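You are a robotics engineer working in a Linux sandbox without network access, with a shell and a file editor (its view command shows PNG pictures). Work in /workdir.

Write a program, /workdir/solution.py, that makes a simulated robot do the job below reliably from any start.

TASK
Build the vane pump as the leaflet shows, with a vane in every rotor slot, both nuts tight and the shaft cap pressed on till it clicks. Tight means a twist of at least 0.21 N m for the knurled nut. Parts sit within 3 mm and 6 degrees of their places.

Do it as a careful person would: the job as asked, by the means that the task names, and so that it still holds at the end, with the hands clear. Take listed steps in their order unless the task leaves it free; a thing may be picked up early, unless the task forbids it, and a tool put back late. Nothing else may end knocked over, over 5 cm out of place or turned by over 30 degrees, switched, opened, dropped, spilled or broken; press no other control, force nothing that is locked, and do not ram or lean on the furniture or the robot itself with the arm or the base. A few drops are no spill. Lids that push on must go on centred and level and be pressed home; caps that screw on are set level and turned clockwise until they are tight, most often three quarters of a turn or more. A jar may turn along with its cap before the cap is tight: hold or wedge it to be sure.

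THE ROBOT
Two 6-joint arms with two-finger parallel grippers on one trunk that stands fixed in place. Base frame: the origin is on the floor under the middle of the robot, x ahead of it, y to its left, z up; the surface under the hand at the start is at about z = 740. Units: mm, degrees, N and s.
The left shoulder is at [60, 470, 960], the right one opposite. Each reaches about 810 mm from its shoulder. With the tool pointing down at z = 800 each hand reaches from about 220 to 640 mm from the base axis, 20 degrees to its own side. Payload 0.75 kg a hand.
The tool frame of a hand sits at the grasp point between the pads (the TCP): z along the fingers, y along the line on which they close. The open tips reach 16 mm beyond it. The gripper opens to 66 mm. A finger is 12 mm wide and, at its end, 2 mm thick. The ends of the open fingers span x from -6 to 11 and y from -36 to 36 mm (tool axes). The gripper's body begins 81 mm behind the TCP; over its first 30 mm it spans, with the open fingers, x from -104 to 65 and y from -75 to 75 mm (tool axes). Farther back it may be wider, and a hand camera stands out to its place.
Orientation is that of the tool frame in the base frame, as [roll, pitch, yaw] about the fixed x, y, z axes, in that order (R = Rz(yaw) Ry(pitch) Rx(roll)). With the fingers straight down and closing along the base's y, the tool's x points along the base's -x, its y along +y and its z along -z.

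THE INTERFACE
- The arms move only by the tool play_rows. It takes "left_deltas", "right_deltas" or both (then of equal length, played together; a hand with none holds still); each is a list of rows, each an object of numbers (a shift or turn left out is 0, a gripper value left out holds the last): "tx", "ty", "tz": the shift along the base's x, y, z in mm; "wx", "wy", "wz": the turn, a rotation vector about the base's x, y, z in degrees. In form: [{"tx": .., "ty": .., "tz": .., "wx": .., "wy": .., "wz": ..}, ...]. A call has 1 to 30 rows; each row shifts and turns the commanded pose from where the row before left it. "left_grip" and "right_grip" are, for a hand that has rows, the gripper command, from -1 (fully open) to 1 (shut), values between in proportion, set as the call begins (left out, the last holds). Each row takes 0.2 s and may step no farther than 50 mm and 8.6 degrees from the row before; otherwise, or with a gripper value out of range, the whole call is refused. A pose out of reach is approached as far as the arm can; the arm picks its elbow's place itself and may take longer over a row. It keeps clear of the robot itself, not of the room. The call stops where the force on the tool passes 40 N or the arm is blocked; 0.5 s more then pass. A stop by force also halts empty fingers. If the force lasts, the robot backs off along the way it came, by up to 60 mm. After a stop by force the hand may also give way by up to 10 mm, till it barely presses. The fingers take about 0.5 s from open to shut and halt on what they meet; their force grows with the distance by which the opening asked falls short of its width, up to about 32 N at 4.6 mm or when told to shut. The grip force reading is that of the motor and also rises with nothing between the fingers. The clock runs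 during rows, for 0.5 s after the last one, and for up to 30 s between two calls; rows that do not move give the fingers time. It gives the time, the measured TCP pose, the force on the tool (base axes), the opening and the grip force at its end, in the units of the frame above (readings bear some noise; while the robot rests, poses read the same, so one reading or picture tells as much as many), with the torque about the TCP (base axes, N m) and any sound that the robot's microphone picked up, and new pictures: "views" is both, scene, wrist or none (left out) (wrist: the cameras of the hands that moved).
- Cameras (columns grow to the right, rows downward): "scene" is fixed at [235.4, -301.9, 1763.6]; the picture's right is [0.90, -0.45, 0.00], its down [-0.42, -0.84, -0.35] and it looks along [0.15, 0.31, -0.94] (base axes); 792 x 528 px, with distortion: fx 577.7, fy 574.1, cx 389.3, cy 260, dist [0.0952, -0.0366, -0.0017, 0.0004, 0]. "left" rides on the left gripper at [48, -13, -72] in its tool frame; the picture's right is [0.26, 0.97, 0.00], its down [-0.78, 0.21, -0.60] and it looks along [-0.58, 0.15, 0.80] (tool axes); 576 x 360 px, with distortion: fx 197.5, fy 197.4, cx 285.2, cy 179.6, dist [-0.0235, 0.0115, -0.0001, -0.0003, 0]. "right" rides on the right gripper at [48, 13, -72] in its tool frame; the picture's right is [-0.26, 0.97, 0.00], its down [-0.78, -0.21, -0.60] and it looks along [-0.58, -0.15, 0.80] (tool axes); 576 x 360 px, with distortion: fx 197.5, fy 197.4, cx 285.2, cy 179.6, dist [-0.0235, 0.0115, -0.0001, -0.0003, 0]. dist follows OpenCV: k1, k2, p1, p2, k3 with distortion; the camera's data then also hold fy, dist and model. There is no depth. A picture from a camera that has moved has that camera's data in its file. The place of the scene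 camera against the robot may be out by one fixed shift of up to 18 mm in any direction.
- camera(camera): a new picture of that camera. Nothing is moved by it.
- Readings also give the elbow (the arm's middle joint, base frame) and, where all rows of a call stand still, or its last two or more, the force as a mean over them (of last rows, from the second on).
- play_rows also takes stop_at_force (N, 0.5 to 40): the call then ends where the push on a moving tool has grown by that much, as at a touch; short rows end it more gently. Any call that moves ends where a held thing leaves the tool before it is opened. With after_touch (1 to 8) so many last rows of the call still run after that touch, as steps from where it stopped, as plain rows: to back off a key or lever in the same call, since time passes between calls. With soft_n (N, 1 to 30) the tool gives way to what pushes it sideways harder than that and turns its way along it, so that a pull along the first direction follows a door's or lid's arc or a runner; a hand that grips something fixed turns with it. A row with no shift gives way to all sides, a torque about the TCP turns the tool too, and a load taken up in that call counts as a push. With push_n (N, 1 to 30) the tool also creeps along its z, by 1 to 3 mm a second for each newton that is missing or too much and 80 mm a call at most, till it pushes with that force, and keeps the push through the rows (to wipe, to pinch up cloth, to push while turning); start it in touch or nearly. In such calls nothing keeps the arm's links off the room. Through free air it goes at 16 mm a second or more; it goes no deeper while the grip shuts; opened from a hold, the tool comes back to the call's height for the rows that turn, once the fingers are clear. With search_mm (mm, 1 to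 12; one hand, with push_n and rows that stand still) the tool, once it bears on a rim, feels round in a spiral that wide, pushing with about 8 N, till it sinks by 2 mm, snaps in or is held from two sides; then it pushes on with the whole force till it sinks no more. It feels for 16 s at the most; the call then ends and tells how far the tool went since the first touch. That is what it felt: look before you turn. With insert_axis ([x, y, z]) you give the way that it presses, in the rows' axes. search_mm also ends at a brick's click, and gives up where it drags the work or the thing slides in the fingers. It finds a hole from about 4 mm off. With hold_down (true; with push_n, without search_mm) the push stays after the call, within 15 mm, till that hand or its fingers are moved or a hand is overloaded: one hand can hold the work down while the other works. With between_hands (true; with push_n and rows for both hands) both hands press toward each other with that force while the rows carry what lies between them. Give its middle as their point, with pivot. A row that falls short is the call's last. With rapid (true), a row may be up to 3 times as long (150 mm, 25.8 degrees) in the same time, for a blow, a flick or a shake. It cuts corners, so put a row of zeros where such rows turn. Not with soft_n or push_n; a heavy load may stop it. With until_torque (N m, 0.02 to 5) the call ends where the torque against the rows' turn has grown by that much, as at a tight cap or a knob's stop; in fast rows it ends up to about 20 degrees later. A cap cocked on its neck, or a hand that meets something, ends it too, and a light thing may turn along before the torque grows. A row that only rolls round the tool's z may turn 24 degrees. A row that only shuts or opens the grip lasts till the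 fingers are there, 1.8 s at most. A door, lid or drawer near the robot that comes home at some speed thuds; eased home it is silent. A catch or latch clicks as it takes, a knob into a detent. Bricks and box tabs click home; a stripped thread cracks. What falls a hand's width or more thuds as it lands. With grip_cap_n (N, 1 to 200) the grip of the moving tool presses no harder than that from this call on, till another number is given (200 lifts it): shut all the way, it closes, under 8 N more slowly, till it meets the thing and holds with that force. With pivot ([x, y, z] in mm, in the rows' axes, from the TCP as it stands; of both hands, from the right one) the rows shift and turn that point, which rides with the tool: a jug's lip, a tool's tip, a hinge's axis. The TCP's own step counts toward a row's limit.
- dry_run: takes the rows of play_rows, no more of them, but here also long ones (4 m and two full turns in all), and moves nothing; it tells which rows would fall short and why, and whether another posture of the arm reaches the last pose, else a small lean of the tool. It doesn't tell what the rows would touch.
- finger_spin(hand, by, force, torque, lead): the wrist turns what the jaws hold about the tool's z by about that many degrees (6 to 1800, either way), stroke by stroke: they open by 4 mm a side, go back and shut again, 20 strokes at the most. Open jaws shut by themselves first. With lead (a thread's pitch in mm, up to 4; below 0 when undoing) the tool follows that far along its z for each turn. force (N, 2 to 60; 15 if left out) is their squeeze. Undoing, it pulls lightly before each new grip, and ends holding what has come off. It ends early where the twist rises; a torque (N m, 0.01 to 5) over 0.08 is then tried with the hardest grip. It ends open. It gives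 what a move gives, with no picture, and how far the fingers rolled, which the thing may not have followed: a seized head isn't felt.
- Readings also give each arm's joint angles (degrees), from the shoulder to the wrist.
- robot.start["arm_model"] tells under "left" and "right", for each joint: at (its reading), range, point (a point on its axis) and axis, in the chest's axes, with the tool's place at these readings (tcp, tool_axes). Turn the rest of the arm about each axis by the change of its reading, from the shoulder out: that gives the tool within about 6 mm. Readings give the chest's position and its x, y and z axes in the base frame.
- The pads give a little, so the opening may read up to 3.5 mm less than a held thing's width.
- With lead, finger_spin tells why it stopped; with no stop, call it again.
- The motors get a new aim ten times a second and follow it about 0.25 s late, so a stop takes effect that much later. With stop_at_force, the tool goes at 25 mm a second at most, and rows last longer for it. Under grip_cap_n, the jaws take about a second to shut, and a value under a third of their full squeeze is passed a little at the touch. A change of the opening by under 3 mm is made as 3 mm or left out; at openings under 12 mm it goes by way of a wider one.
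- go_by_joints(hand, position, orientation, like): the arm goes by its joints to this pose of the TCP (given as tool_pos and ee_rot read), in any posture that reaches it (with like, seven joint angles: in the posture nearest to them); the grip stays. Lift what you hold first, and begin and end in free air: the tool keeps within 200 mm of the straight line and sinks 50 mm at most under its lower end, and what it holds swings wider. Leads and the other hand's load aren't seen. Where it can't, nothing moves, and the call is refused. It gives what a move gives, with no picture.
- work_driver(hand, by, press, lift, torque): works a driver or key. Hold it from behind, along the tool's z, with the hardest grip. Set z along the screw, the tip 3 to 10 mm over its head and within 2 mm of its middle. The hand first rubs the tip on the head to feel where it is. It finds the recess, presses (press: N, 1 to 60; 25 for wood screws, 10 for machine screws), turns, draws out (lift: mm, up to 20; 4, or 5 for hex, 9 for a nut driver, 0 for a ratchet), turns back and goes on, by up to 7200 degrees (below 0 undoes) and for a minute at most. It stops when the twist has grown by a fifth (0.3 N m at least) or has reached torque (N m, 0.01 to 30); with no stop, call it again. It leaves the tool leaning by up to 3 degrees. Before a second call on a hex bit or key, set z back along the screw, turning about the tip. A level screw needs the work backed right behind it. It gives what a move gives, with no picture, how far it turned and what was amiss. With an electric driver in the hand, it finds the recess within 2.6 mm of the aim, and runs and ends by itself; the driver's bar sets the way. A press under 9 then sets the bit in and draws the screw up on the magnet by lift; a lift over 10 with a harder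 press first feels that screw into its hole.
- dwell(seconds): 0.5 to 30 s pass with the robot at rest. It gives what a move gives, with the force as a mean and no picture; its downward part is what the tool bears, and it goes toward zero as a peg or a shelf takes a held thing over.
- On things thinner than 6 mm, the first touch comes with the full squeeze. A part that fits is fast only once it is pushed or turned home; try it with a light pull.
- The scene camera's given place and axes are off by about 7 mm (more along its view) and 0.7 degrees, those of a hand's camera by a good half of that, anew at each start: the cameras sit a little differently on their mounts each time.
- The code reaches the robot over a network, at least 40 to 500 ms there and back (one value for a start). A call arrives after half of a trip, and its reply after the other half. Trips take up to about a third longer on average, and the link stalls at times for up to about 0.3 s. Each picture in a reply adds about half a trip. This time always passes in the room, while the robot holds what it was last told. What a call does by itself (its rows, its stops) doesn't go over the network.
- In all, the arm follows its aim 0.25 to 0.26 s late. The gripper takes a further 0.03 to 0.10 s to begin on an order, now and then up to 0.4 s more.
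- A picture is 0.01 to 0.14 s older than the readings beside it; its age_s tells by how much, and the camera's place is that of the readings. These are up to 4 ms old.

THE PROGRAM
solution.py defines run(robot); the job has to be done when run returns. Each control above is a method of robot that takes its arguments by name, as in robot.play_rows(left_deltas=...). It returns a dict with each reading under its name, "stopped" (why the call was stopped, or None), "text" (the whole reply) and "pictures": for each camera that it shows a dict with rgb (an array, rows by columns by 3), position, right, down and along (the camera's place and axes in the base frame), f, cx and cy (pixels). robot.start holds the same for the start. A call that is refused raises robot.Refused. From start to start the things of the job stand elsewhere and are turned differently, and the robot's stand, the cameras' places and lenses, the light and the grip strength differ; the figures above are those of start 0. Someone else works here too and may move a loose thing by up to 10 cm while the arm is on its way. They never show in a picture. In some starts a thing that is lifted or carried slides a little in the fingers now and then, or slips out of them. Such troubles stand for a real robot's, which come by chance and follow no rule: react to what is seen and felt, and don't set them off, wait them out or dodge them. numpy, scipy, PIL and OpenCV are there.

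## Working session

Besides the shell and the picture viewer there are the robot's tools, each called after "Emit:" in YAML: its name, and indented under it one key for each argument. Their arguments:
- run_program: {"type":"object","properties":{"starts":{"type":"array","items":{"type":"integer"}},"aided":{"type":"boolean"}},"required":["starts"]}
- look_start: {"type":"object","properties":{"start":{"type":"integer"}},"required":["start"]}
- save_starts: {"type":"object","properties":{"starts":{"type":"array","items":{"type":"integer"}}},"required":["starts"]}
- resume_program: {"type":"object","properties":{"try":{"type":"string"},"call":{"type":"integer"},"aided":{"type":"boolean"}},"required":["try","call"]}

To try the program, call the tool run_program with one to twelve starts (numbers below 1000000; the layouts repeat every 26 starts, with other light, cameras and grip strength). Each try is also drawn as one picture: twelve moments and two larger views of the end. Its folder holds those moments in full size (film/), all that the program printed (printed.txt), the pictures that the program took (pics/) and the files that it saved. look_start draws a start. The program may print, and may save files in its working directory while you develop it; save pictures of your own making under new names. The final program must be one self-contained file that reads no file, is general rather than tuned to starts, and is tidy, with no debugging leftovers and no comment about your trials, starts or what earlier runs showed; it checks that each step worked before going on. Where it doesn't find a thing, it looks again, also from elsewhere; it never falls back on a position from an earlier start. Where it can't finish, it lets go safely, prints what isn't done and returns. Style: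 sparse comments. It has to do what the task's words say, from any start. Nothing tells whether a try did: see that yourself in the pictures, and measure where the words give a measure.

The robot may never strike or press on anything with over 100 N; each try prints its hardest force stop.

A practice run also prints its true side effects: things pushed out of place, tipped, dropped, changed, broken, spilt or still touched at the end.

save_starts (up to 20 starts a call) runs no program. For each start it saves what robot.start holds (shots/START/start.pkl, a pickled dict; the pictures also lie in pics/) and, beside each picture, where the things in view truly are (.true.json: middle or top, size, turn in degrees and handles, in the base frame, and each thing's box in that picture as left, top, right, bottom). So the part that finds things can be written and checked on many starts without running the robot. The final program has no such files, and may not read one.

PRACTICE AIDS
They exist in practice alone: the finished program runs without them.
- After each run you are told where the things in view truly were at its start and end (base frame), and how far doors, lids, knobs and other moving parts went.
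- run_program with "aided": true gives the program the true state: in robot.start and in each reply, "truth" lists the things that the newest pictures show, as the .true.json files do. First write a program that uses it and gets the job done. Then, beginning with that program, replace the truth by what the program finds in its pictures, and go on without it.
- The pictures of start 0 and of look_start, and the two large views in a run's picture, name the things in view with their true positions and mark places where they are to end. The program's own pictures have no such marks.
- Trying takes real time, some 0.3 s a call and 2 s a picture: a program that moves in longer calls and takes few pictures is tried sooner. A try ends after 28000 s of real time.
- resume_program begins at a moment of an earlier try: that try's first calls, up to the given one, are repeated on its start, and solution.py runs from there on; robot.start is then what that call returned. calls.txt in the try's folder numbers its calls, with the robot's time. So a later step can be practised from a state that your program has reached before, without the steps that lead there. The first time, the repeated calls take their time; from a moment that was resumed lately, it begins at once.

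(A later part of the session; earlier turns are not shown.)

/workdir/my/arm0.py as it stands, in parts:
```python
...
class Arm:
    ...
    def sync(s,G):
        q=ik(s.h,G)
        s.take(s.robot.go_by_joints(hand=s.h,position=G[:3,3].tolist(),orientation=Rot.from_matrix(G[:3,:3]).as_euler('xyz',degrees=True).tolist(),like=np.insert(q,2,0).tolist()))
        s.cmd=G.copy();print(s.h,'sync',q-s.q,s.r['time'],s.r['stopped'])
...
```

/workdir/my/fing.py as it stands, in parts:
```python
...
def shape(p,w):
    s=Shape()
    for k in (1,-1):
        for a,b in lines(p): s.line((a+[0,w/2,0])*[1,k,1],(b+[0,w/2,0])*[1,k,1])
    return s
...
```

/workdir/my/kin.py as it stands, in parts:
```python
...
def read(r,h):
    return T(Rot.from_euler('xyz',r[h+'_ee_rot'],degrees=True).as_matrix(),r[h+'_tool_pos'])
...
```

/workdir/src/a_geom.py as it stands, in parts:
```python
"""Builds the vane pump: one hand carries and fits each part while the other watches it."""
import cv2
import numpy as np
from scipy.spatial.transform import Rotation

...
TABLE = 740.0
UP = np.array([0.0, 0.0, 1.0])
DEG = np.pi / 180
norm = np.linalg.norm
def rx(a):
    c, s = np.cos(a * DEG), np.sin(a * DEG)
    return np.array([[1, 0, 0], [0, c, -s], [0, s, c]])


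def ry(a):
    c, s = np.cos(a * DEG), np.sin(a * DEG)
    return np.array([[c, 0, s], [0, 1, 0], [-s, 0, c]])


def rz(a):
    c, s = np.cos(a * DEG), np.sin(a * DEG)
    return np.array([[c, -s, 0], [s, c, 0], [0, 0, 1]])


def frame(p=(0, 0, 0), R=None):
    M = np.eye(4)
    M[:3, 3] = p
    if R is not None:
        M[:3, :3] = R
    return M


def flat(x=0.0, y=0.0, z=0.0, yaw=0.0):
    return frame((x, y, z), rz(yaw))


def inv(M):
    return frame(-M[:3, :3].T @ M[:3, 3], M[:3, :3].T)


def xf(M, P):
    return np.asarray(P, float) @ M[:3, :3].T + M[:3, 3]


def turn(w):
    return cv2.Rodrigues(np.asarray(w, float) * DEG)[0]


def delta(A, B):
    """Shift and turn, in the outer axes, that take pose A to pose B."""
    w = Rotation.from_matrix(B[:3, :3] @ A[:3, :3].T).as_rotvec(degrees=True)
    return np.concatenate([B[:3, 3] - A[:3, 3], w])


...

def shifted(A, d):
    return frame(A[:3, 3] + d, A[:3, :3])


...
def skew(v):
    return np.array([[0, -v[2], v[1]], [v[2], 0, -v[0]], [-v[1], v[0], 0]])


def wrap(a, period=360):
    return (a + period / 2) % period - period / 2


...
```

View /workdir/my/a.png

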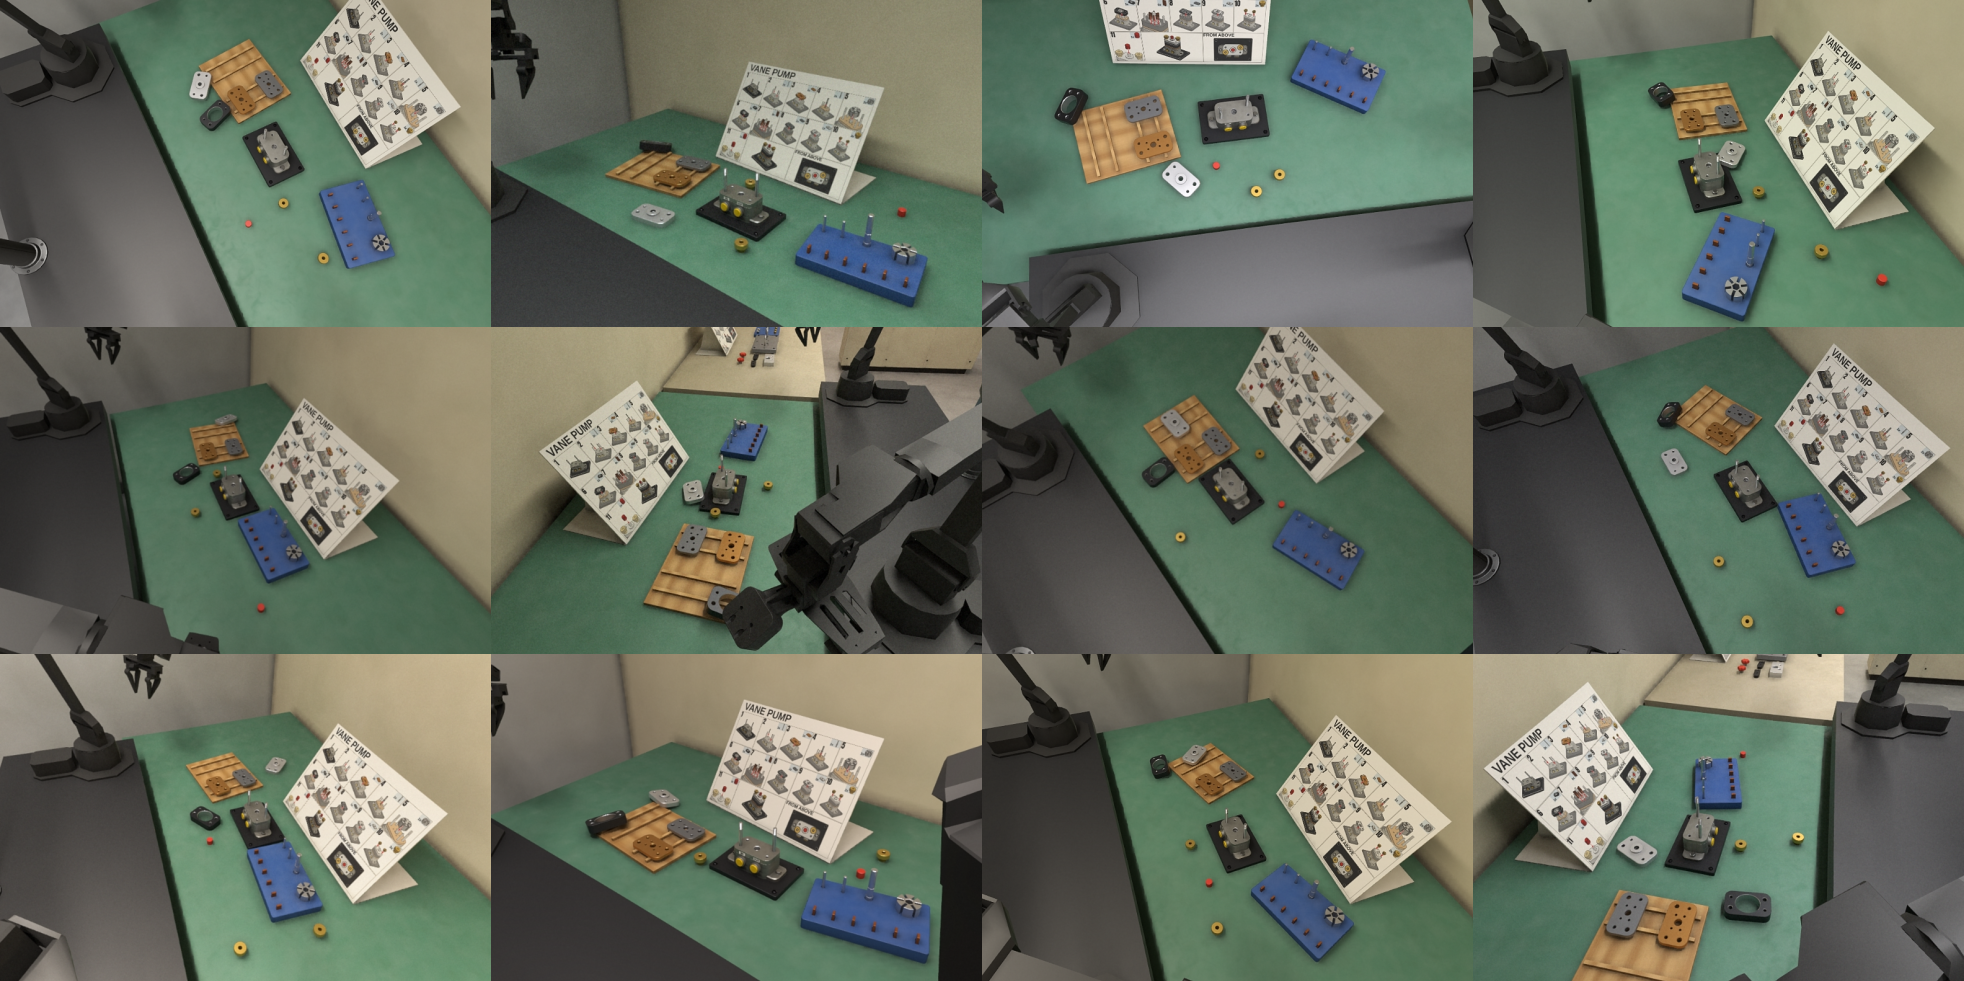

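```bash
cd /workdir; cat > src/b_shape.py <<'E'
# ---------------------------------------------------------------- shapes

SPACING = 2.0
FAN = np.arange(16) * np.pi / 8
FACES = np.vstack([np.c_[np.cos(FAN), np.sin(FAN), 0 * FAN], UP, -UP])


class Solid:
    """A convex body, A p <= b; inset is how far inside it its own edge samples may lie."""

    def __init__(self, A, b, centre, radius, inset=0.0):
        self.A, self.b, self.centre, self.radius, self.inset = A, b, np.asarray(centre, float), radius, inset

    def at(self, M, grow=0.0):
        A = self.A @ M[:3, :3].T
        return Solid(A, self.b + A @ M[:3, 3] + grow, xf(M, self.centre), self.radius + 2 * grow, self.inset)

    def distance(self, P):
        return (P @ self.A.T - self.b).max(-1)

    def hides(self, eye, P):
        rate = (P - eye) @ self.A.T
        t = (self.b - self.inset - 0.45 - self.A @ eye) / np.where(np.abs(rate) < 1e-9, 1e-9, rate)
        return np.where(rate < 0, t, 0).max(1).clip(0) < np.where(rate >= 0, t, 1).min(1).clip(None, 1)


def hidden(solids, eye, P):
    """Which of the points P lie behind any of the solids, seen from eye."""
    out = np.zeros(len(P), bool)
    if len(P) and solids:
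        ray, c = P - eye, np.array([s.centre for s in solids]) - eye
        along, length = c @ ray.T, (ray * ray).sum(1)
        t = np.clip(along / length, 0, 1)
        near = (c * c).sum(1)[:, None] - 2 * t * along + t * t * length < np.array([[s.radius ** 2] for s in solids])
        for k in np.flatnonzero(near.any(1)):
            i = np.flatnonzero(near[k] & ~out)
            out[i] = solids[k].hides(eye, P[i])
    return out


class Shape:
    """A thing as edge samples (to fit it), solids and skin points (for sight lines and clearance)."""

    def __init__(self):
        self.P, self.D, self.skin = np.zeros((0, 3)), np.zeros((0, 3)), np.zeros((0, 3))
        self.solids, self.drums = [], []

    def line(self, a, b):
        a, b = np.asarray(a, float), np.asarray(b, float)
        n = int(norm(b - a) / SPACING + 0.5)
        if n:
            self.P = np.vstack([self.P, a + np.outer((np.arange(n) + 0.5) / n, b - a)])
            self.D = np.vstack([self.D, np.tile((b - a) / norm(b - a), (n, 1))])
        return self

    def path(self, points):
        for a, b in zip(points, points[1:]):
            self.line(a, b)
        return self

    def arc(self, at, r, z, a0=0, a1=360, r2=None):
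        r2 = r2 or r
        n = max(int((a1 - a0) * DEG * r / SPACING + 0.5), int((a1 - a0) / 30), 1)
        a = (a0 + (np.arange(n) + 0.5) / n * (a1 - a0)) * DEG
        D = np.c_[-r * np.sin(a), r2 * np.cos(a), 0 * a]
        self.P = np.vstack([self.P, np.c_[at[0] + r * np.cos(a), at[1] + r2 * np.sin(a), 0 * a + z]])
        self.D = np.vstack([self.D, D / norm(D, axis=1)[:, None]])
        return self

    def loop(self, hx, hy, r, z, at=(0, 0)):
        x, y = at
        for k, (sx, sy) in enumerate(((1, 1), (-1, 1), (-1, -1), (1, -1))):
            if r > 1:
                self.arc((x + sx * (hx - r), y + sy * (hy - r)), r, z, 90 * k, 90 * k + 90)
        for s in (1, -1):
            self.line((x - hx + r, y + s * hy, z), (x + hx - r, y + s * hy, z))
            self.line((x + s * hx, y - hy + r, z), (x + s * hx, y + hy - r, z))
        return self

    def block(self, hx, hy, r, z0, z1, at=(0, 0), edges='tbs', bevel=0.0):
        """Upright block with round corners; edges names what shows of it: top, bottom, sides."""
        for name, z in (('t', z1 - bevel), ('b', z0 + bevel)):
            if name in edges:
                self.loop(hx - bevel, hy - bevel, max(r - bevel, 0), z, at)
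        centre, hz = np.array([*at, (z0 + z1) / 2]), (z1 - z0) / 2
        A = FACES if r > 1 else FACES[[0, 4, 8, 12, 16, 17]]
        self.solids.append(Solid(A, np.abs(A) @ (hx - r, hy - r, hz - r) + r + A @ centre, centre,
                                 norm([hx, hy, hz]), bevel))
        if 's' in edges:
            self.drums.append((centre, hx, hy, hz - bevel, r))
        rim = Shape().loop(hx, hy, r, 0, at).P[::2]
        levels = np.linspace(z1, z0, int(2 * hz / (6 if hx < 8 else 25)) + 2)
        self.skin = np.vstack([self.skin] + [rim + UP * z for z in levels])
        return self

    def rod(self, r, z0, z1, at=(0, 0), edges='tbs', bevel=0.0):
        return self.block(r, r, r, z0, z1, at, edges, bevel)

    def hull(self, points):
        points = np.array(points, float)
        planes = np.unique(ConvexHull(points).equations.round(3), axis=0)
        centre = (points.min(0) + points.max(0)) / 2
        self.solids.append(Solid(planes[:, :3], -planes[:, 3], centre, norm(points - centre, axis=1).max()))
        self.skin = np.vstack([self.skin, points])
        return self

    def outline(self, eye):
        """Edge samples, with the side outlines as they show from eye."""
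        P, D = [self.P], [self.D]
        for centre, hx, hy, hz, r in self.drums:
            e = eye - centre
            n = max(int(2 * hz / SPACING), 1)
            z = ((np.arange(n) + 0.5) / n * 2 - 1) * max(hz - 0.7, 0)
            for sx, sy in ((1, 1), (-1, 1), (-1, -1), (1, -1)):
                cx, cy = sx * (hx - r), sy * (hy - r)
                d = np.hypot(e[0] - cx, e[1] - cy)
                if d < r + 0.5:
                    continue
                for side in (1, -1):
                    a = np.arctan2(e[1] - cy, e[0] - cx) + side * np.arccos(r / d)
                    if np.cos(a) * sx >= 0 and np.sin(a) * sy >= 0:
                        P.append(centre + (cx + r * np.cos(a), cy + r * np.sin(a), 0) + np.outer(z, UP))
                        D.append(np.tile(UP, (n, 1)))
        return np.vstack(P), np.vstack(D)


E
cat > src/c_parts.py <<'E'
# ---------------------------------------------------------------- the things of the job

STUDS = ((35, 13), (-35, -13))
DOWELS = ((-35, 13), (35, -13))
STUD_TOP = 61.5
BODY_TOP = TABLE + 54


class Kind:
    """A kind of thing. Its frame stands at the middle of its foot; spots are points of its colour."""

    def __init__(self, name, shape, colour, spots, period, width=None, grip_height=None):
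        self.name, self.shape, self.colour, self.period = name, shape, colour, period
        self.spots = np.array(spots, float)
        self.width, self.grip_height = width, grip_height
        self.low, self.high = shape.skin.min(0), shape.skin.max(0)
        self.height = self.high[2]
        self.middle = (self.low + self.high) / 2
        self.radius = norm(self.high - self.middle)


def grid(xs, ys, zs):
    return list(itertools.product(xs, ys, zs))


def plate(height, bevel, bore=None, ports=False):
    s = Shape().block(48, 29, 15.5, 0, height, bevel=bevel)
    for z in (0, height):
        for stud, dowel in zip(STUDS, DOWELS):
            s.arc(stud, 4.4, z).arc(dowel, 3.2, z)
        if bore:
            s.arc((0, 0), bore[0], z, r2=bore[1])
        for x, y, _ in grid((-15, 15), (-8.8, 8.8), [0] * ports):
            s.arc((x, y), 2.2, z)
    return s


def body():
    s = Shape().block(48, 29, 15.5, -12, 0, edges='ts', bevel=0.2).block(47, 28, 15, -46, -12, edges='')
    s.block(87.3, 59, 5, -54, -46, edges='t').block(71, 25, 10, -46, -34, edges='')
    s.block(34, 8, 0, -37, -12, (0, -35), edges='').arc((0, 0), 7.1, 0)
    for stud, dowel in zip(STUDS, DOWELS):
        s.rod(3.8, 0, STUD_TOP - 1.5, stud, 's').rod(2.8, STUD_TOP - 1.5, STUD_TOP, stud, 't').arc(dowel, 3.05, 0)
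    return s


def rotor():
    s = Shape().rod(21.5, 0, 22, edges='s', bevel=0.3)
    for k in range(6):
        M = flat(yaw=60 * k)
        s.arc((0, 0), 21.2, 21.7, 60 * k + 8, 60 * k + 52).arc((0, 0), 21.2, 0.3, 60 * k + 7, 60 * k + 53)
        s.path(xf(M, [(21, 2.5, 21.7), (9.5, 2.5, 21.7), (9.5, -2.5, 21.7), (21, -2.5, 21.7)]))
        s.path(xf(M, [(6.4, 3.6, 21.7), (6.4, -3.6, 21.7)]))
        for side in (2.3, -2.3):
            s.path(xf(M, [(21.4, side, 1), (21.4, side, 21)]))
    return s


def board():
    s = Shape().block(122, 104, 0, 0, 10, edges='t')
    for x in (-89, -41, 41, 89):
        s.block(3, 92, 0, 10, 18, (x, 0), edges='')
    return s


def leaflet():
    corners = [(x, y, z) for x, z in ((0, 0), (145, 250)) for y in (-205, 205)]
    s = Shape().path([corners[k] for k in (0, 1, 3, 2, 0)]).hull(corners + [(200, -205, 0), (200, 205, 0)])
    s.skin = np.vstack([s.skin, s.P[::4]])
    return s


def plate_spots(z):
    return grid((-40, -24, 0, 24, 40), (-22, 22), [z]) + grid((-42, -28, 28, 42), [0], [z])


BASE = Kind('pump body', body(), 'dark', grid((-75, -40, 0, 40, 75), (-52, 50), [-46]) + grid((-80, 80), (-30, 0, 30), [-46]), 180)
TRAY = Kind('tray', Shape().block(110, 63, 5, 0, 26, bevel=0.3), 'blue',
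            grid(range(-100, 101, 40), (-56, -20, 10, 56), [26]), 360)
BOARD = Kind('board', board(), 'wood', grid((-114, -65, -15, 15, 65, 114), (-96, -50, 0, 50, 96), [10]), 180)
LEAFLET = Kind('leaflet', leaflet(), 'paper', [(0.58 * z, y, z) for z in (8, 60, 120, 180) for y in range(-195, 196, 65)], 360)
PIN = Kind('dowel pin', Shape().rod(3, 0, 56, bevel=0.35), 'metal', grid([0], [0], range(4, 56, 6)), 0, 6, 46)
SHAFT = Kind('shaft', Shape().rod(7, 0, 30, bevel=0.5).rod(6.5, 30, 52, edges='s').rod(5.8, 52, 94, edges='ts', bevel=0.5),
             'metal', grid([0], [0], range(5, 94, 7)), 0, 11.6, 80)
ROTOR = Kind('rotor', rotor(), 'metal', [rz(30 + 60 * k) @ (15, 0, 22) for k in range(6)], 60, 43, 14)
VANE = Kind('vane', Shape().block(5.8, 2.1, 0, 0, 22, bevel=0.25), 'brown', grid((-3, 3), [0], (4, 11, 18)), 180, 4.2, 17.5)
BRONZE = Kind('bronze plate', plate(8, 0.3, (7.5, 7.5), True), 'bronze', plate_spots(8), 180, 58, 4.5)
RING = Kind('cam ring', plate(22, 0.3, (25.7, 22.6)), 'iron', grid((-42, -30, 30, 42), (-21, 0, 21), [22]), 180, 58, 14)
STEEL = Kind('steel plate', plate(8, 0.3, (6.5, 6.5), True), 'grey', plate_spots(8), 180, 58, 4.5)
COVER = Kind('cover', plate(13, 0.6).rod(14.3, 13, 18.5, bevel=0.3).arc((0, 0), 5.9, 18.5), 'pale', plate_spots(13), 180, 58, 8)
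NUT = Kind('nut', Shape().rod(14, 10, 22, bevel=0.6).rod(8.7, 0, 10, edges='bs').arc((0, 0), 4.1, 22), 'brass',
           grid((-8, 8), (-8, 8), [17]) + [(0, 0, 12)], 0, 28, 16.5)
CAP = Kind('cap', Shape().rod(9, 0, 16, bevel=0.6), 'red', grid((-4, 4), (-4, 4), [10]), 0, 18, 9.5)

TRAY_PLACES = ([(PIN, flat(x, 39, 10)) for x in (-90, -50)] + [(SHAFT, flat(0, 39, 4)), (ROTOR, flat(70, 33, 26))]
               + [(VANE, flat(x, -43, 19, 90)) for x in range(-90, 91, 36)])
BOARD_PLACES = [(BRONZE, flat(65, -52, 18)), (STEEL, flat(65, 52, 18))]

# Colours as middle and spread of log(red / green), log(blue / green) and log(green).
COLOURS = {
    'blue': ((-0.42, 0.58, 4.4), (0.3, 0.25, 1.0)),
    'wood': ((0.3, -0.52, 4.8), (0.14, 0.25, 0.7)),
    'bronze': ((0.4, -0.8, 4.7), (0.17, 0.33, 0.8)),
    'brown': ((0.5, -0.4, 4.0), (0.24, 0.4, 0.9)),
    'brass': ((0.12, -0.9, 4.9), (0.14, 0.32, 0.8)),
    'red': ((1.1, -0.1, 4.1), (0.42, 0.25, 0.9)),
    'dark': ((0.0, 0.02, 3.5), (0.16, 0.16, 0.6)),
    'iron': ((-0.02, 0.02, 3.9), (0.16, 0.16, 0.7)),
    'grey': ((0.0, 0.02, 4.7), (0.12, 0.15, 0.55)),
    'pale': ((0.0, -0.03, 5.2), (0.1, 0.14, 0.45)),
    'paper': ((0.02, -0.08, 5.3), (0.1, 0.13, 0.4)),
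    'metal': ((-0.05, -0.03, 4.8), (0.16, 0.16, 0.8)),
}

# ---------------------------------------------------------------- the hand, in its tool frame

OPEN = 66.0
PINCH = np.array([3.1, 0.0, 12.0])
CAMERA = {'right': frame((48.3, 12.8, -72.3), Rotation.from_matrix(
    [[-0.2561, -0.7757, -0.5768], [0.9667, -0.2056, -0.1527], [0, -0.5967, 0.8025]]).as_matrix())}
CAMERA['left'] = np.diag([1, -1, 1, 1]) @ CAMERA['right'] @ np.diag([-1, 1, 1, 1])


@functools.lru_cache(None)
def hand_shape(opening):
    s = Shape()
    for side in (1, -1):
        def finger(points):
            return (np.array(points, float) + (0, opening / 2, 0)) * (1, side, 1)
        s.path(finger([(8.6, 3.3, 14.0), (17.7, 23.4, -32.0)])).path(finger([(-2.6, 0.2, 13.9), (-25.7, 6.7, -50.2)]))
        s.path(finger([(7.2, -0.05, 16.3), (-0.8, -0.05, 16.3)]))
        waist = grid((19.4, -22.3), (5.7, 27.2), [-40.5])
        s.hull(finger(grid((8.1, -1.8), (0, 2.3), [16.3]) + waist))
        s.hull(finger(waist + [(x, y, z) for x, z in ((30, -44), (37, -56), (35, -72), (20, -84), (-32, -65), (-28, -84))
                               for y in (6, 36)]))
    s.hull(grid((-38, 38), (-80, 80), (-77, -130))).hull(grid((30, 69), (-30, 30), (-70, -116)))
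    return s.hull(grid((-109, -30), (-30, 30), (-80, -160))).hull(grid((-40, 40), (-40, 40), (-130, -230)))


E
cat > src/d_view.py <<'E'
# ---------------------------------------------------------------- pictures

class View:
    """One picture: its lens, its stated pose and its fields of edges and colours."""

    def __init__(self, picture, tones=(0, 255)):
        self.rgb = np.asarray(picture['rgb'])
        self.size = np.array(self.rgb.shape[1::-1])
        u, _, vt = np.linalg.svd(np.array([picture['right'], picture['down'], picture['along']], float).T)
        self.pose = frame(picture['position'], u @ vt)
        self.K = np.array([[picture['f'], 0, picture['cx']],
                           [0, picture.get('fy', picture['f']), picture['cy']], [0, 0, 1]], float)
        self.dist = np.array(picture.get('dist', np.zeros(5)), float)
        self.limit = (self.rays([(0, 0), self.size])[:, :2] ** 2).sum(1).max() * 1.1
        soft = cv2.GaussianBlur(np.sqrt(np.clip(self.rgb, *tones).astype(np.float32) + 10) * 16, (0, 0), 0.75)
        gx, gy = (cv2.Scharr(soft, -1, *d, scale=1 / 32) for d in ((1, 0), (0, 1)))
        self.energy = np.dstack([(gx * gx - gy * gy).sum(2), (2 * gx * gy).sum(2)])
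        strength = np.hypot(self.energy[..., 0], self.energy[..., 1])
        self.faint = max(2.6 * np.sqrt(np.median(strength[::3, ::3])), 3.0)
        self.field = self.energy / (strength + (1.5 * self.faint) ** 2)[..., None]
        self.colours = {}

    def likeness(self, colour):
        if colour not in self.colours:
            r, g, b = cv2.split(np.log(cv2.GaussianBlur(self.rgb.astype(np.float32), (0, 0), 0.7) + 4))
            off = sum(((c - m) / s) ** 2 for c, m, s in zip((r - g, b - g, g), *COLOURS[colour]))
            self.colours[colour] = 1 / (1 + (off / 4) ** 3)
        return self.colours[colour]

    def sample(self, image, C):
        uv = np.clip(self.pixels(C) + 0.5, 0, self.size - 1).astype(int)
        return image[uv[..., 1], uv[..., 0]]

    def pixels(self, C):
        z = np.maximum(C[..., 2], 1e-3)
        x, y = C[..., 0] / z, C[..., 1] / z
        r = np.minimum(x * x + y * y, self.limit)
        k1, k2, p1, p2, k3 = self.dist
        g = 1 + r * (k1 + r * (k2 + r * k3))
        return np.stack([self.K[0, 0] * (x * g + 2 * p1 * x * y + p2 * (r + 2 * x * x)) + self.K[0, 2],
                         self.K[1, 1] * (y * g + p1 * (r + 2 * y * y) + 2 * p2 * x * y) + self.K[1, 2]], -1)

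    def rays(self, uv):
        n = cv2.undistortPoints(np.array(uv, float).reshape(-1, 1, 2), self.K, self.dist)[:, 0]
        return np.c_[n, np.ones(len(n))]

    def shows(self, C):
        uv = self.pixels(C)
        return (C[..., 2] > 15) & (uv > 3).all(-1) & (uv < self.size - 4).all(-1)

    def normals(self, C, D):
        """Pixels of edge samples, the edges' normals there and the pixel length each stands for."""
        uv, ahead = self.pixels(np.stack([C, C + 0.05 * D]))
        t = (ahead - uv) * 20
        length = norm(t, axis=-1) + 1e-9
        return uv, t[..., ::-1] * (1, -1) / length[..., None], length * SPACING

    def edges_near(self, uv, n, spread):
        """Offset along n of the likeliest edge near each pixel, and the trust in it."""
        reach = int(2.2 * spread + 2)
        d = np.arange(-reach, reach + 0.1, 0.5)
        at = (uv[:, None] + d[None, :, None] * n[:, None]).astype(np.float32)
        e = cv2.remap(self.energy, at[..., 0], at[..., 1], cv2.INTER_CUBIC)
        g = np.sqrt(np.maximum(e[..., 0] * (n[:, :1] ** 2 - n[:, 1:] ** 2) + e[..., 1] * 2 * n[:, :1] * n[:, 1:], 0))
        a, b, c = g[:, :-2], g[:, 1:-1], g[:, 2:]
        peak = (b >= a) & (b > c)
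        offset = d[1:-1] + peak * 0.25 * (a - c) / np.minimum(a - 2 * b + c, -1e-6)
        trust = peak * b * b / (b * b + self.faint ** 2) * np.exp(-0.5 * (offset / spread) ** 2)
        pick = np.arange(len(uv)), (trust * (b + 3 * self.faint) ** 0.3).argmax(1)
        return offset[pick], trust[pick]


class Sight:
    """Edge samples P, D of a thing that should show in a view; M below is its pose in the camera."""

    def __init__(self, view, P, D, weight):
        self.view, self.P, self.D, self.weight = view, P, D, weight
        self.size = weight.sum()

    @classmethod
    def of(cls, view, shape, M, screens=(), most=300):
        """screens are solids, in the camera's frame, that may hide the shape."""
        eye = inv(M)[:3, 3]
        P, D = shape.outline(eye)
        keep = view.shows(xf(M, P)) & ~hidden(shape.solids, eye, P)
        P, D = P[keep], D[keep]
        length = view.normals(xf(M, P), D @ M[:3, :3].T)[2]
        step = max(2.0, length.sum() / most)
        keep = np.diff(np.floor(np.cumsum(length) / step), prepend=0) > 0
        keep[keep] = ~hidden(screens, np.zeros(3), xf(M, P[keep]))
        return cls(view, P[keep], D[keep], np.clip(length[keep], step, max(step, 6.0)) / 4)

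    def project(self, M):
        return self.view.normals(xf(M, self.P), self.D @ M[:3, :3].T)[:2]

    def score(self, M, spread=1.0):
        """Share of the edges that the picture bears out."""
        if len(self.P) < 4:
            return 0.0
        return np.average(self.view.edges_near(*self.project(M), spread)[1], weights=self.weight)

    def slopes(self, M, n):
        """How far each sample moves along n for a small shift and turn of the thing in its own axes."""
        C = xf(M, self.P)
        a = n * self.view.K[[0, 1], [0, 1]] / C[:, 2:]
        a = np.c_[a, -(a * C[:, :2]).sum(1) / C[:, 2]] @ M[:3, :3]
        return np.c_[a, np.cross(self.P, a) * DEG]

    def blur(self, M, cov):
        """How many pixels the edges may be off, given the pose's covariance."""
        J = self.slopes(M, self.project(M)[1])
        return np.sqrt(np.percentile(((J @ cov) * J).sum(1), 80).clip(0))

    def terms(self, M, spread):
        uv, n = self.project(M)
        offset, trust = self.view.edges_near(uv, n, spread)
        J = self.slopes(M, n)
        w = trust * self.weight / (0.6 + 0.5 * spread ** 2)
        return J.T @ (J * w[:, None]), J.T @ (w * offset)

    def settle(self, M, prior, cov, spreads):
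        """Pose near M that fits the edges best, drawn toward prior by its covariance."""
        for spread in spreads:
            H, g = self.terms(M, spread)
            M = M @ nudge(np.linalg.solve(np.eye(6) + cov @ H, cov @ g - local_delta(prior, M)))
        return M

    def shifts(self, M, reach, count=3):
        """Poses like M, shifted in the picture by up to reach, that lie best on its edges: (score, pose)."""
        uv, n = self.project(M)
        field = cv2.copyMakeBorder(self.view.field, reach, reach, reach, reach, cv2.BORDER_CONSTANT)
        windows = np.lib.stride_tricks.sliding_window_view(field, (2 * reach + 1,) * 2, axis=(0, 1))
        u, v = np.clip(uv.round(), 0, self.view.size - 1).astype(int).T
        direction = np.c_[n[:, 0] ** 2 - n[:, 1] ** 2, 2 * n[:, 0] * n[:, 1]] * (self.weight / self.size)[:, None]
        total = cv2.GaussianBlur(np.tensordot(direction.astype(np.float32), windows[v, u], 2), (0, 0), 0.9)
        v, u = np.nonzero(total >= cv2.dilate(total, np.ones((5, 5))))
        found, middle = [], uv.mean(0)
        for i in np.argsort(-total[v, u])[:count]:
            a, b = (r / norm(r) for r in self.view.rays([middle, middle + (u[i] - reach, v[i] - reach)]))
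            found.append((total[v[i], u[i]], frame(R=turn(np.cross(a, b) / DEG)) @ M))
        return found

    def search(self, prior, cov, tries=4):
        """The pose within the prior's covariance that the picture bears out best, and its score."""
        blur, starts = self.blur(prior, cov), [prior]
        information = np.linalg.inv(cov + np.eye(6) * 1e-3)

        def surprise(M):
            d = local_delta(prior, M)
            return d @ information @ d

        if blur > 1.6:
            J = self.slopes(prior, self.project(prior)[1])
            n = self.project(prior)[1]
            J -= n @ np.linalg.lstsq(n, J, rcond=1e-3)[0]
            root = np.linalg.cholesky(cov + np.eye(6) * 1e-6)
            _, warp, modes = np.linalg.svd(J @ root / np.sqrt(len(J)), full_matrices=False)
            steps = [np.linspace(-2.2, 2.2, 2 * min(int(w / 1.3), most) + 1) if w > 1.3 else [0]
                     for w, most in zip(warp, (3, 1))]
            found = []
            for a in itertools.product(*steps):
                for value, M in self.shifts(prior @ nudge(root @ modes[:2].T @ a), int(min(3 * blur + 2, 45))):
                    found.append((value - 0.004 * np.dot(a, a), M))
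            starts += [M for _, M in sorted(found, key=lambda f: -f[0])[:tries]]
        wide = min(max(blur, 1.3), 3.0)
        poses = [self.settle(M, prior, cov, (wide, wide, 0.5 * wide + 0.6, 1.3, 1.1)) for M in starts]
        scores = [self.score(M) - surprise(M) * min(0.006, 0.25 / self.size) for M in poses]
        return poses[int(np.argmax(scores))], max(scores)


E
python - <<'E'
s=open('/workdir/src/a_geom.py').read()
s=s.replace("import cv2\nimport numpy as np\nfrom scipy.spatial.transform","import functools\nimport itertools\n\nimport cv2\nimport numpy as np\nfrom scipy.spatial import ConvexHull\nfrom scipy.spatial.transform")
s=s.replace('''    w = Rotation.from_matrix(B[:3, :3] @ A[:3, :3].T).as_rotvec(degrees=True)
''','''    w = cv2.Rodrigues(B[:3, :3] @ A[:3, :3].T)[0][:, 0] / DEG
''')
s=s.replace('''def shifted(A, d):''','''def nudge(d):
    return frame(d[:3], turn(d[3:]))


def local_delta(A, B):
    return delta(np.eye(4), inv(A) @ B)


def shifted(A, d):''')
s=s.replace('''def wrap(a''','''def adjoint(M):
    """Takes a small shift and turn in M's axes to the outer axes."""
    out = np.zeros((6, 6))
    out[:3, :3] = out[3:, 3:] = M[:3, :3]
    out[:3, 3:] = skew(M[:3, 3]) @ M[:3, :3] * DEG
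    return out


def wrap(a''')
open('/workdir/src/a_geom.py','w').write(s)
E
cat > src/e_kin.py <<'E'
# ---------------------------------------------------------------- the arms' kinematics

SIDES = {'left': 1, 'right': -1}
LOWEST = np.array([-120, -70, 8, -170, 12, -170.0])
HIGHEST = np.array([120, 67, 170, 170, 122, 170.0])
CRANK, BONE, WRIST = 59.55, 300.0, 199.8
FLANGE = ry(90)


def shoulder(hand):
    return np.array([60, 470.0 * SIDES[hand], 960])


def chain(hand, q):
    """The tool's pose, and each joint's axis and a point on it."""
    s = -SIDES[hand]
    R1 = rz(s * q[0]) @ ry(q[1])
    R3 = R1 @ ry(q[2] - 90)
    R4 = R3 @ rx(s * q[3])
    R6 = R4 @ ry(q[4]) @ rx(s * q[5])
    top = shoulder(hand)
    elbow = top + R1 @ (CRANK, 0, BONE)
    wrist = elbow + R3[:, 0] * BONE
    axes = np.array([s * UP, R1[:, 1], R1[:, 1], s * R3[:, 0], R4[:, 1], s * R6[:, 0]])
    return frame(wrist + R6[:, 0] * WRIST, R6 @ FLANGE), axes, np.array([top, top, elbow, wrist, wrist, wrist])


def forward(hand, q):
    return chain(hand, q)[0]


def jacobian(hand, q, point):
    """Shift of a point that rides with the tool, and the tool's turn, per degree of each joint."""
    _, axes, points = chain(hand, q)
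    return np.vstack([np.cross(axes, point - points).T * DEG, axes.T])


def inverse(hand, M):
    """Joint angles for one tool pose or a stack of them, with the wrist bent down; NaN out of reach."""
    s = -SIDES[hand]
    w = M[..., :3, 3] - M[..., :3, 2] * WRIST - shoulder(hand)
    d, upper, crank = norm(w, axis=-1), np.hypot(CRANK, BONE), np.arctan2(CRANK, BONE)
    with np.errstate(invalid='ignore'):
        q2 = np.pi + crank - np.arccos((upper ** 2 + BONE ** 2 - d * d) / (2 * BONE * upper))
        q1 = (np.arctan2(np.hypot(w[..., 0], w[..., 1]), w[..., 2]) - crank
              - np.arccos((upper ** 2 + d * d - BONE ** 2) / (2 * upper * d)))
    q0, pitch = np.arctan2(w[..., 1], w[..., 0]), q1 + q2 - np.pi / 2
    x = np.stack([np.cos(q0) * np.cos(pitch), np.sin(q0) * np.cos(pitch), -np.sin(pitch)], -1)
    y = np.stack([-np.sin(q0), np.cos(q0), 0 * q0], -1)
    W = np.stack([x, y, np.cross(x, y)], -2) @ M[..., :3, :3] @ FLANGE.T
    return np.stack([s * q0, q1, q2, s * np.arctan2(W[..., 1, 0], -W[..., 2, 0]), np.arccos(np.clip(W[..., 0, 0], -1, 1)),
                     s * np.arctan2(W[..., 0, 1], W[..., 0, 2])], -1) / DEG


def strain(q):
    """0 for an easy posture, rising toward the joints' ends, full stretch and a straight wrist; inf beyond."""
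    with np.errstate(invalid='ignore'):
        room = np.minimum(q - LOWEST, HIGHEST - q) - (0, 0, 16, 0, 0, 0)
        cost = (np.maximum(1 - room / (10, 8, 22, 25, 16, 15), 0) ** 2).sum(-1)
        return np.where((room >= 0).all(-1), cost, np.inf)


E
cat > my/dev.py <<'E'
import glob,pickle,json,sys,time,os
for _f in sorted(glob.glob('/workdir/src/*.py')): exec(compile(open(_f).read(),_f,'exec'))
exec(open('/workdir/my/tools.py').read())
E
cat > my/tools.py <<'E'
import glob,pickle,json,sys,time,os
np.set_printoptions(precision=2,suppress=True,linewidth=200)
def save(name,ims,cols=1):
    h=max(i.shape[0] for i in ims);w=max(i.shape[1] for i in ims)
    ims=[cv2.copyMakeBorder(np.ascontiguousarray(i),0,h-i.shape[0],0,w-i.shape[1],0) for i in ims]
    while len(ims)%cols: ims.append(np.zeros_like(ims[0]))
    cv2.imwrite(name,np.vstack([np.hstack(ims[i:i+cols]) for i in range(0,len(ims),cols)])[:,:,::-1])
def overlay(v,sets,size=480,centre=None,half=None,flip=True,text='',gamma=.8,dot=4):
    allp=np.vstack([s for s in sets if len(s)]+[np.zeros((0,2))])
    if centre is None: centre=(allp.max(0)+allp.min(0))/2 if len(allp) else v.size/2
    if half is None: half=max((allp.max(0)-allp.min(0)).max()/2+10,25) if len(allp) else 280
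    sc=size/2/half*(-1 if flip else 1)
    A=np.array([[sc,0,size/2-sc*centre[0]],[0,sc,size/2-sc*centre[1]]])
    im=cv2.warpAffine((255*(v.rgb/255.)**gamma).astype(np.uint8),A,(size,size),flags=cv2.INTER_CUBIC)
    for s,col in zip(sets,[(255,0,255),(255,255,0),(0,255,255),(255,0,0),(255,128,0)]*9):
        for u in s: cv2.circle(im,tuple(((A@[u[0],u[1],1])*4).round().clip(-9999,19999).astype(int).tolist()),dot,col,-1,cv2.LINE_AA,2)
    for k,t in enumerate(text.split('\n')):
        cv2.putText(im,t,(3,14+15*k),0,.45,(0,0,0),3);cv2.putText(im,t,(3,14+15*k),0,.45,(255,255,255),1)
    return im
def rect(v,M,z,ext=(-60,60,-40,40),sc=8,gamma=.8):
    x,y=np.meshgrid(np.arange(ext[0],ext[1],1/sc),np.arange(ext[3],ext[2],-1/sc))
    uv=v.pixels(xf(M,np.stack([x,y,x*0+z],-1))).astype(np.float32)
    im=cv2.remap((255*(v.rgb/255.)**gamma).astype(np.uint8),uv[...,0],uv[...,1],cv2.INTER_CUBIC)
    for X in range(int(np.ceil(ext[0]/10)*10),ext[1],10):
        for Y in range(int(np.ceil(ext[2]/10)*10),ext[3],10):
            cv2.circle(im,(int((X-ext[0])*sc),int((ext[3]-Y)*sc)),3 if X==Y==0 else 1,(255,0,0),-1)
    return im
def loadpic(path):
    p=json.load(open(path+'.json'));p['rgb']=cv2.imread(path+'.png')[:,:,::-1].copy();return p
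def total(VM,shape,sp=.7):
    t=0;w=0
    for v,M,*scr in VM:
        s=Sight.of(v,shape,M,*scr,most=900)
        if len(s.P)>5: t+=s.score(M,sp)*s.size;w+=s.size
    return t/w
def bundle(VM,make,p,steps,iters=3,cov=np.eye(6)*100):
    for it in range(iters):
        for k,st in steps.items():
            st=st/(1+it*.7);c=p[k];xs=np.arange(-3,4)*st
            sc=[total(VM,make(**{**p,k:c+x})) for x in xs]
            p[k]=round(float(c+xs[int(np.argmax(sc))]),2)
        if cov is not None:
            sh=make(**p);VM[:]=[(v,Sight.of(v,sh,M,*scr,most=900).settle(M,M,cov,(2,1.5,1.2,1,1)),*scr) for v,M,*scr in VM]
        print(round(total(VM,make(**p)),3),p,flush=True)
    return p
def truth(s):
    out={}
    for f in glob.glob(f'/workdir/shots/{s%26}/pics/*.true.json'):
        d=json.load(open(f));d=d if isinstance(d,list) else d.get('things',d)
        for t in d: out[(t['name'],tuple(t['centre']))]=t
    return list(out.values())
E
cat > my/t.py <<'E'
exec(open('/workdir/my/dev.py').read())
sys.path.insert(0,'my');import kin
E=[]
for s in range(26):
    d=pickle.load(open(f'shots/{s}/start.pkl','rb'))
    for h in SIDES:
        q=np.array(d['arm_model'][h]['at'])[[0,1,3,4,5,6]];M=kin.read(d,h)
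        E.append(np.r_[delta(M,forward(h,q)),inverse(h,M)-q,delta(M@CAMERA[h],View(d['pictures'][h]).pose)])
print(abs(np.array(E)).max(0))
print({k:d[k] for k in d if 'chest' in k})
S=pickle.load(open('runs/009_start11/shots.pkl','rb'));p,X,NOM=pickle.load(open('my/fing.pkl','rb'));ims=[]
for i in (0,6,1):
    v=View(S[i][2]);h=S[i][1];C=NOM[h]@nudge(X[-1 if h=='right' else -2]);uv=np.array(grid(range(0,576,5),range(0,360,5),[0]))[:,:2]
    P=xf(C,v.rays(uv)*400);hid=hidden(hand_shape(round(S[i][5])).solids[:5],C[:3,3],P);ims.append(overlay(v,[uv[hid]],size=600,centre=v.size/2,half=290,gamma=.5,dot=2)[100:500])
save('my/a.png',ims,3)
E
rm -f my/a.png; python my/t.py
```

```text
[0.32 0.28 0.32 0.05 0.09 0.1  0.07 0.09 0.21 0.1  0.1  0.13 0.49 0.58 0.44 0.14 0.14 0.15]
{'chest position': [-0.2, 0.2, 960.0], 'chest axes': [[1.0, 0.0, 0.0], [0.0, 1.0, 0.0], [0.0, 0.0, 1.0]]}
```

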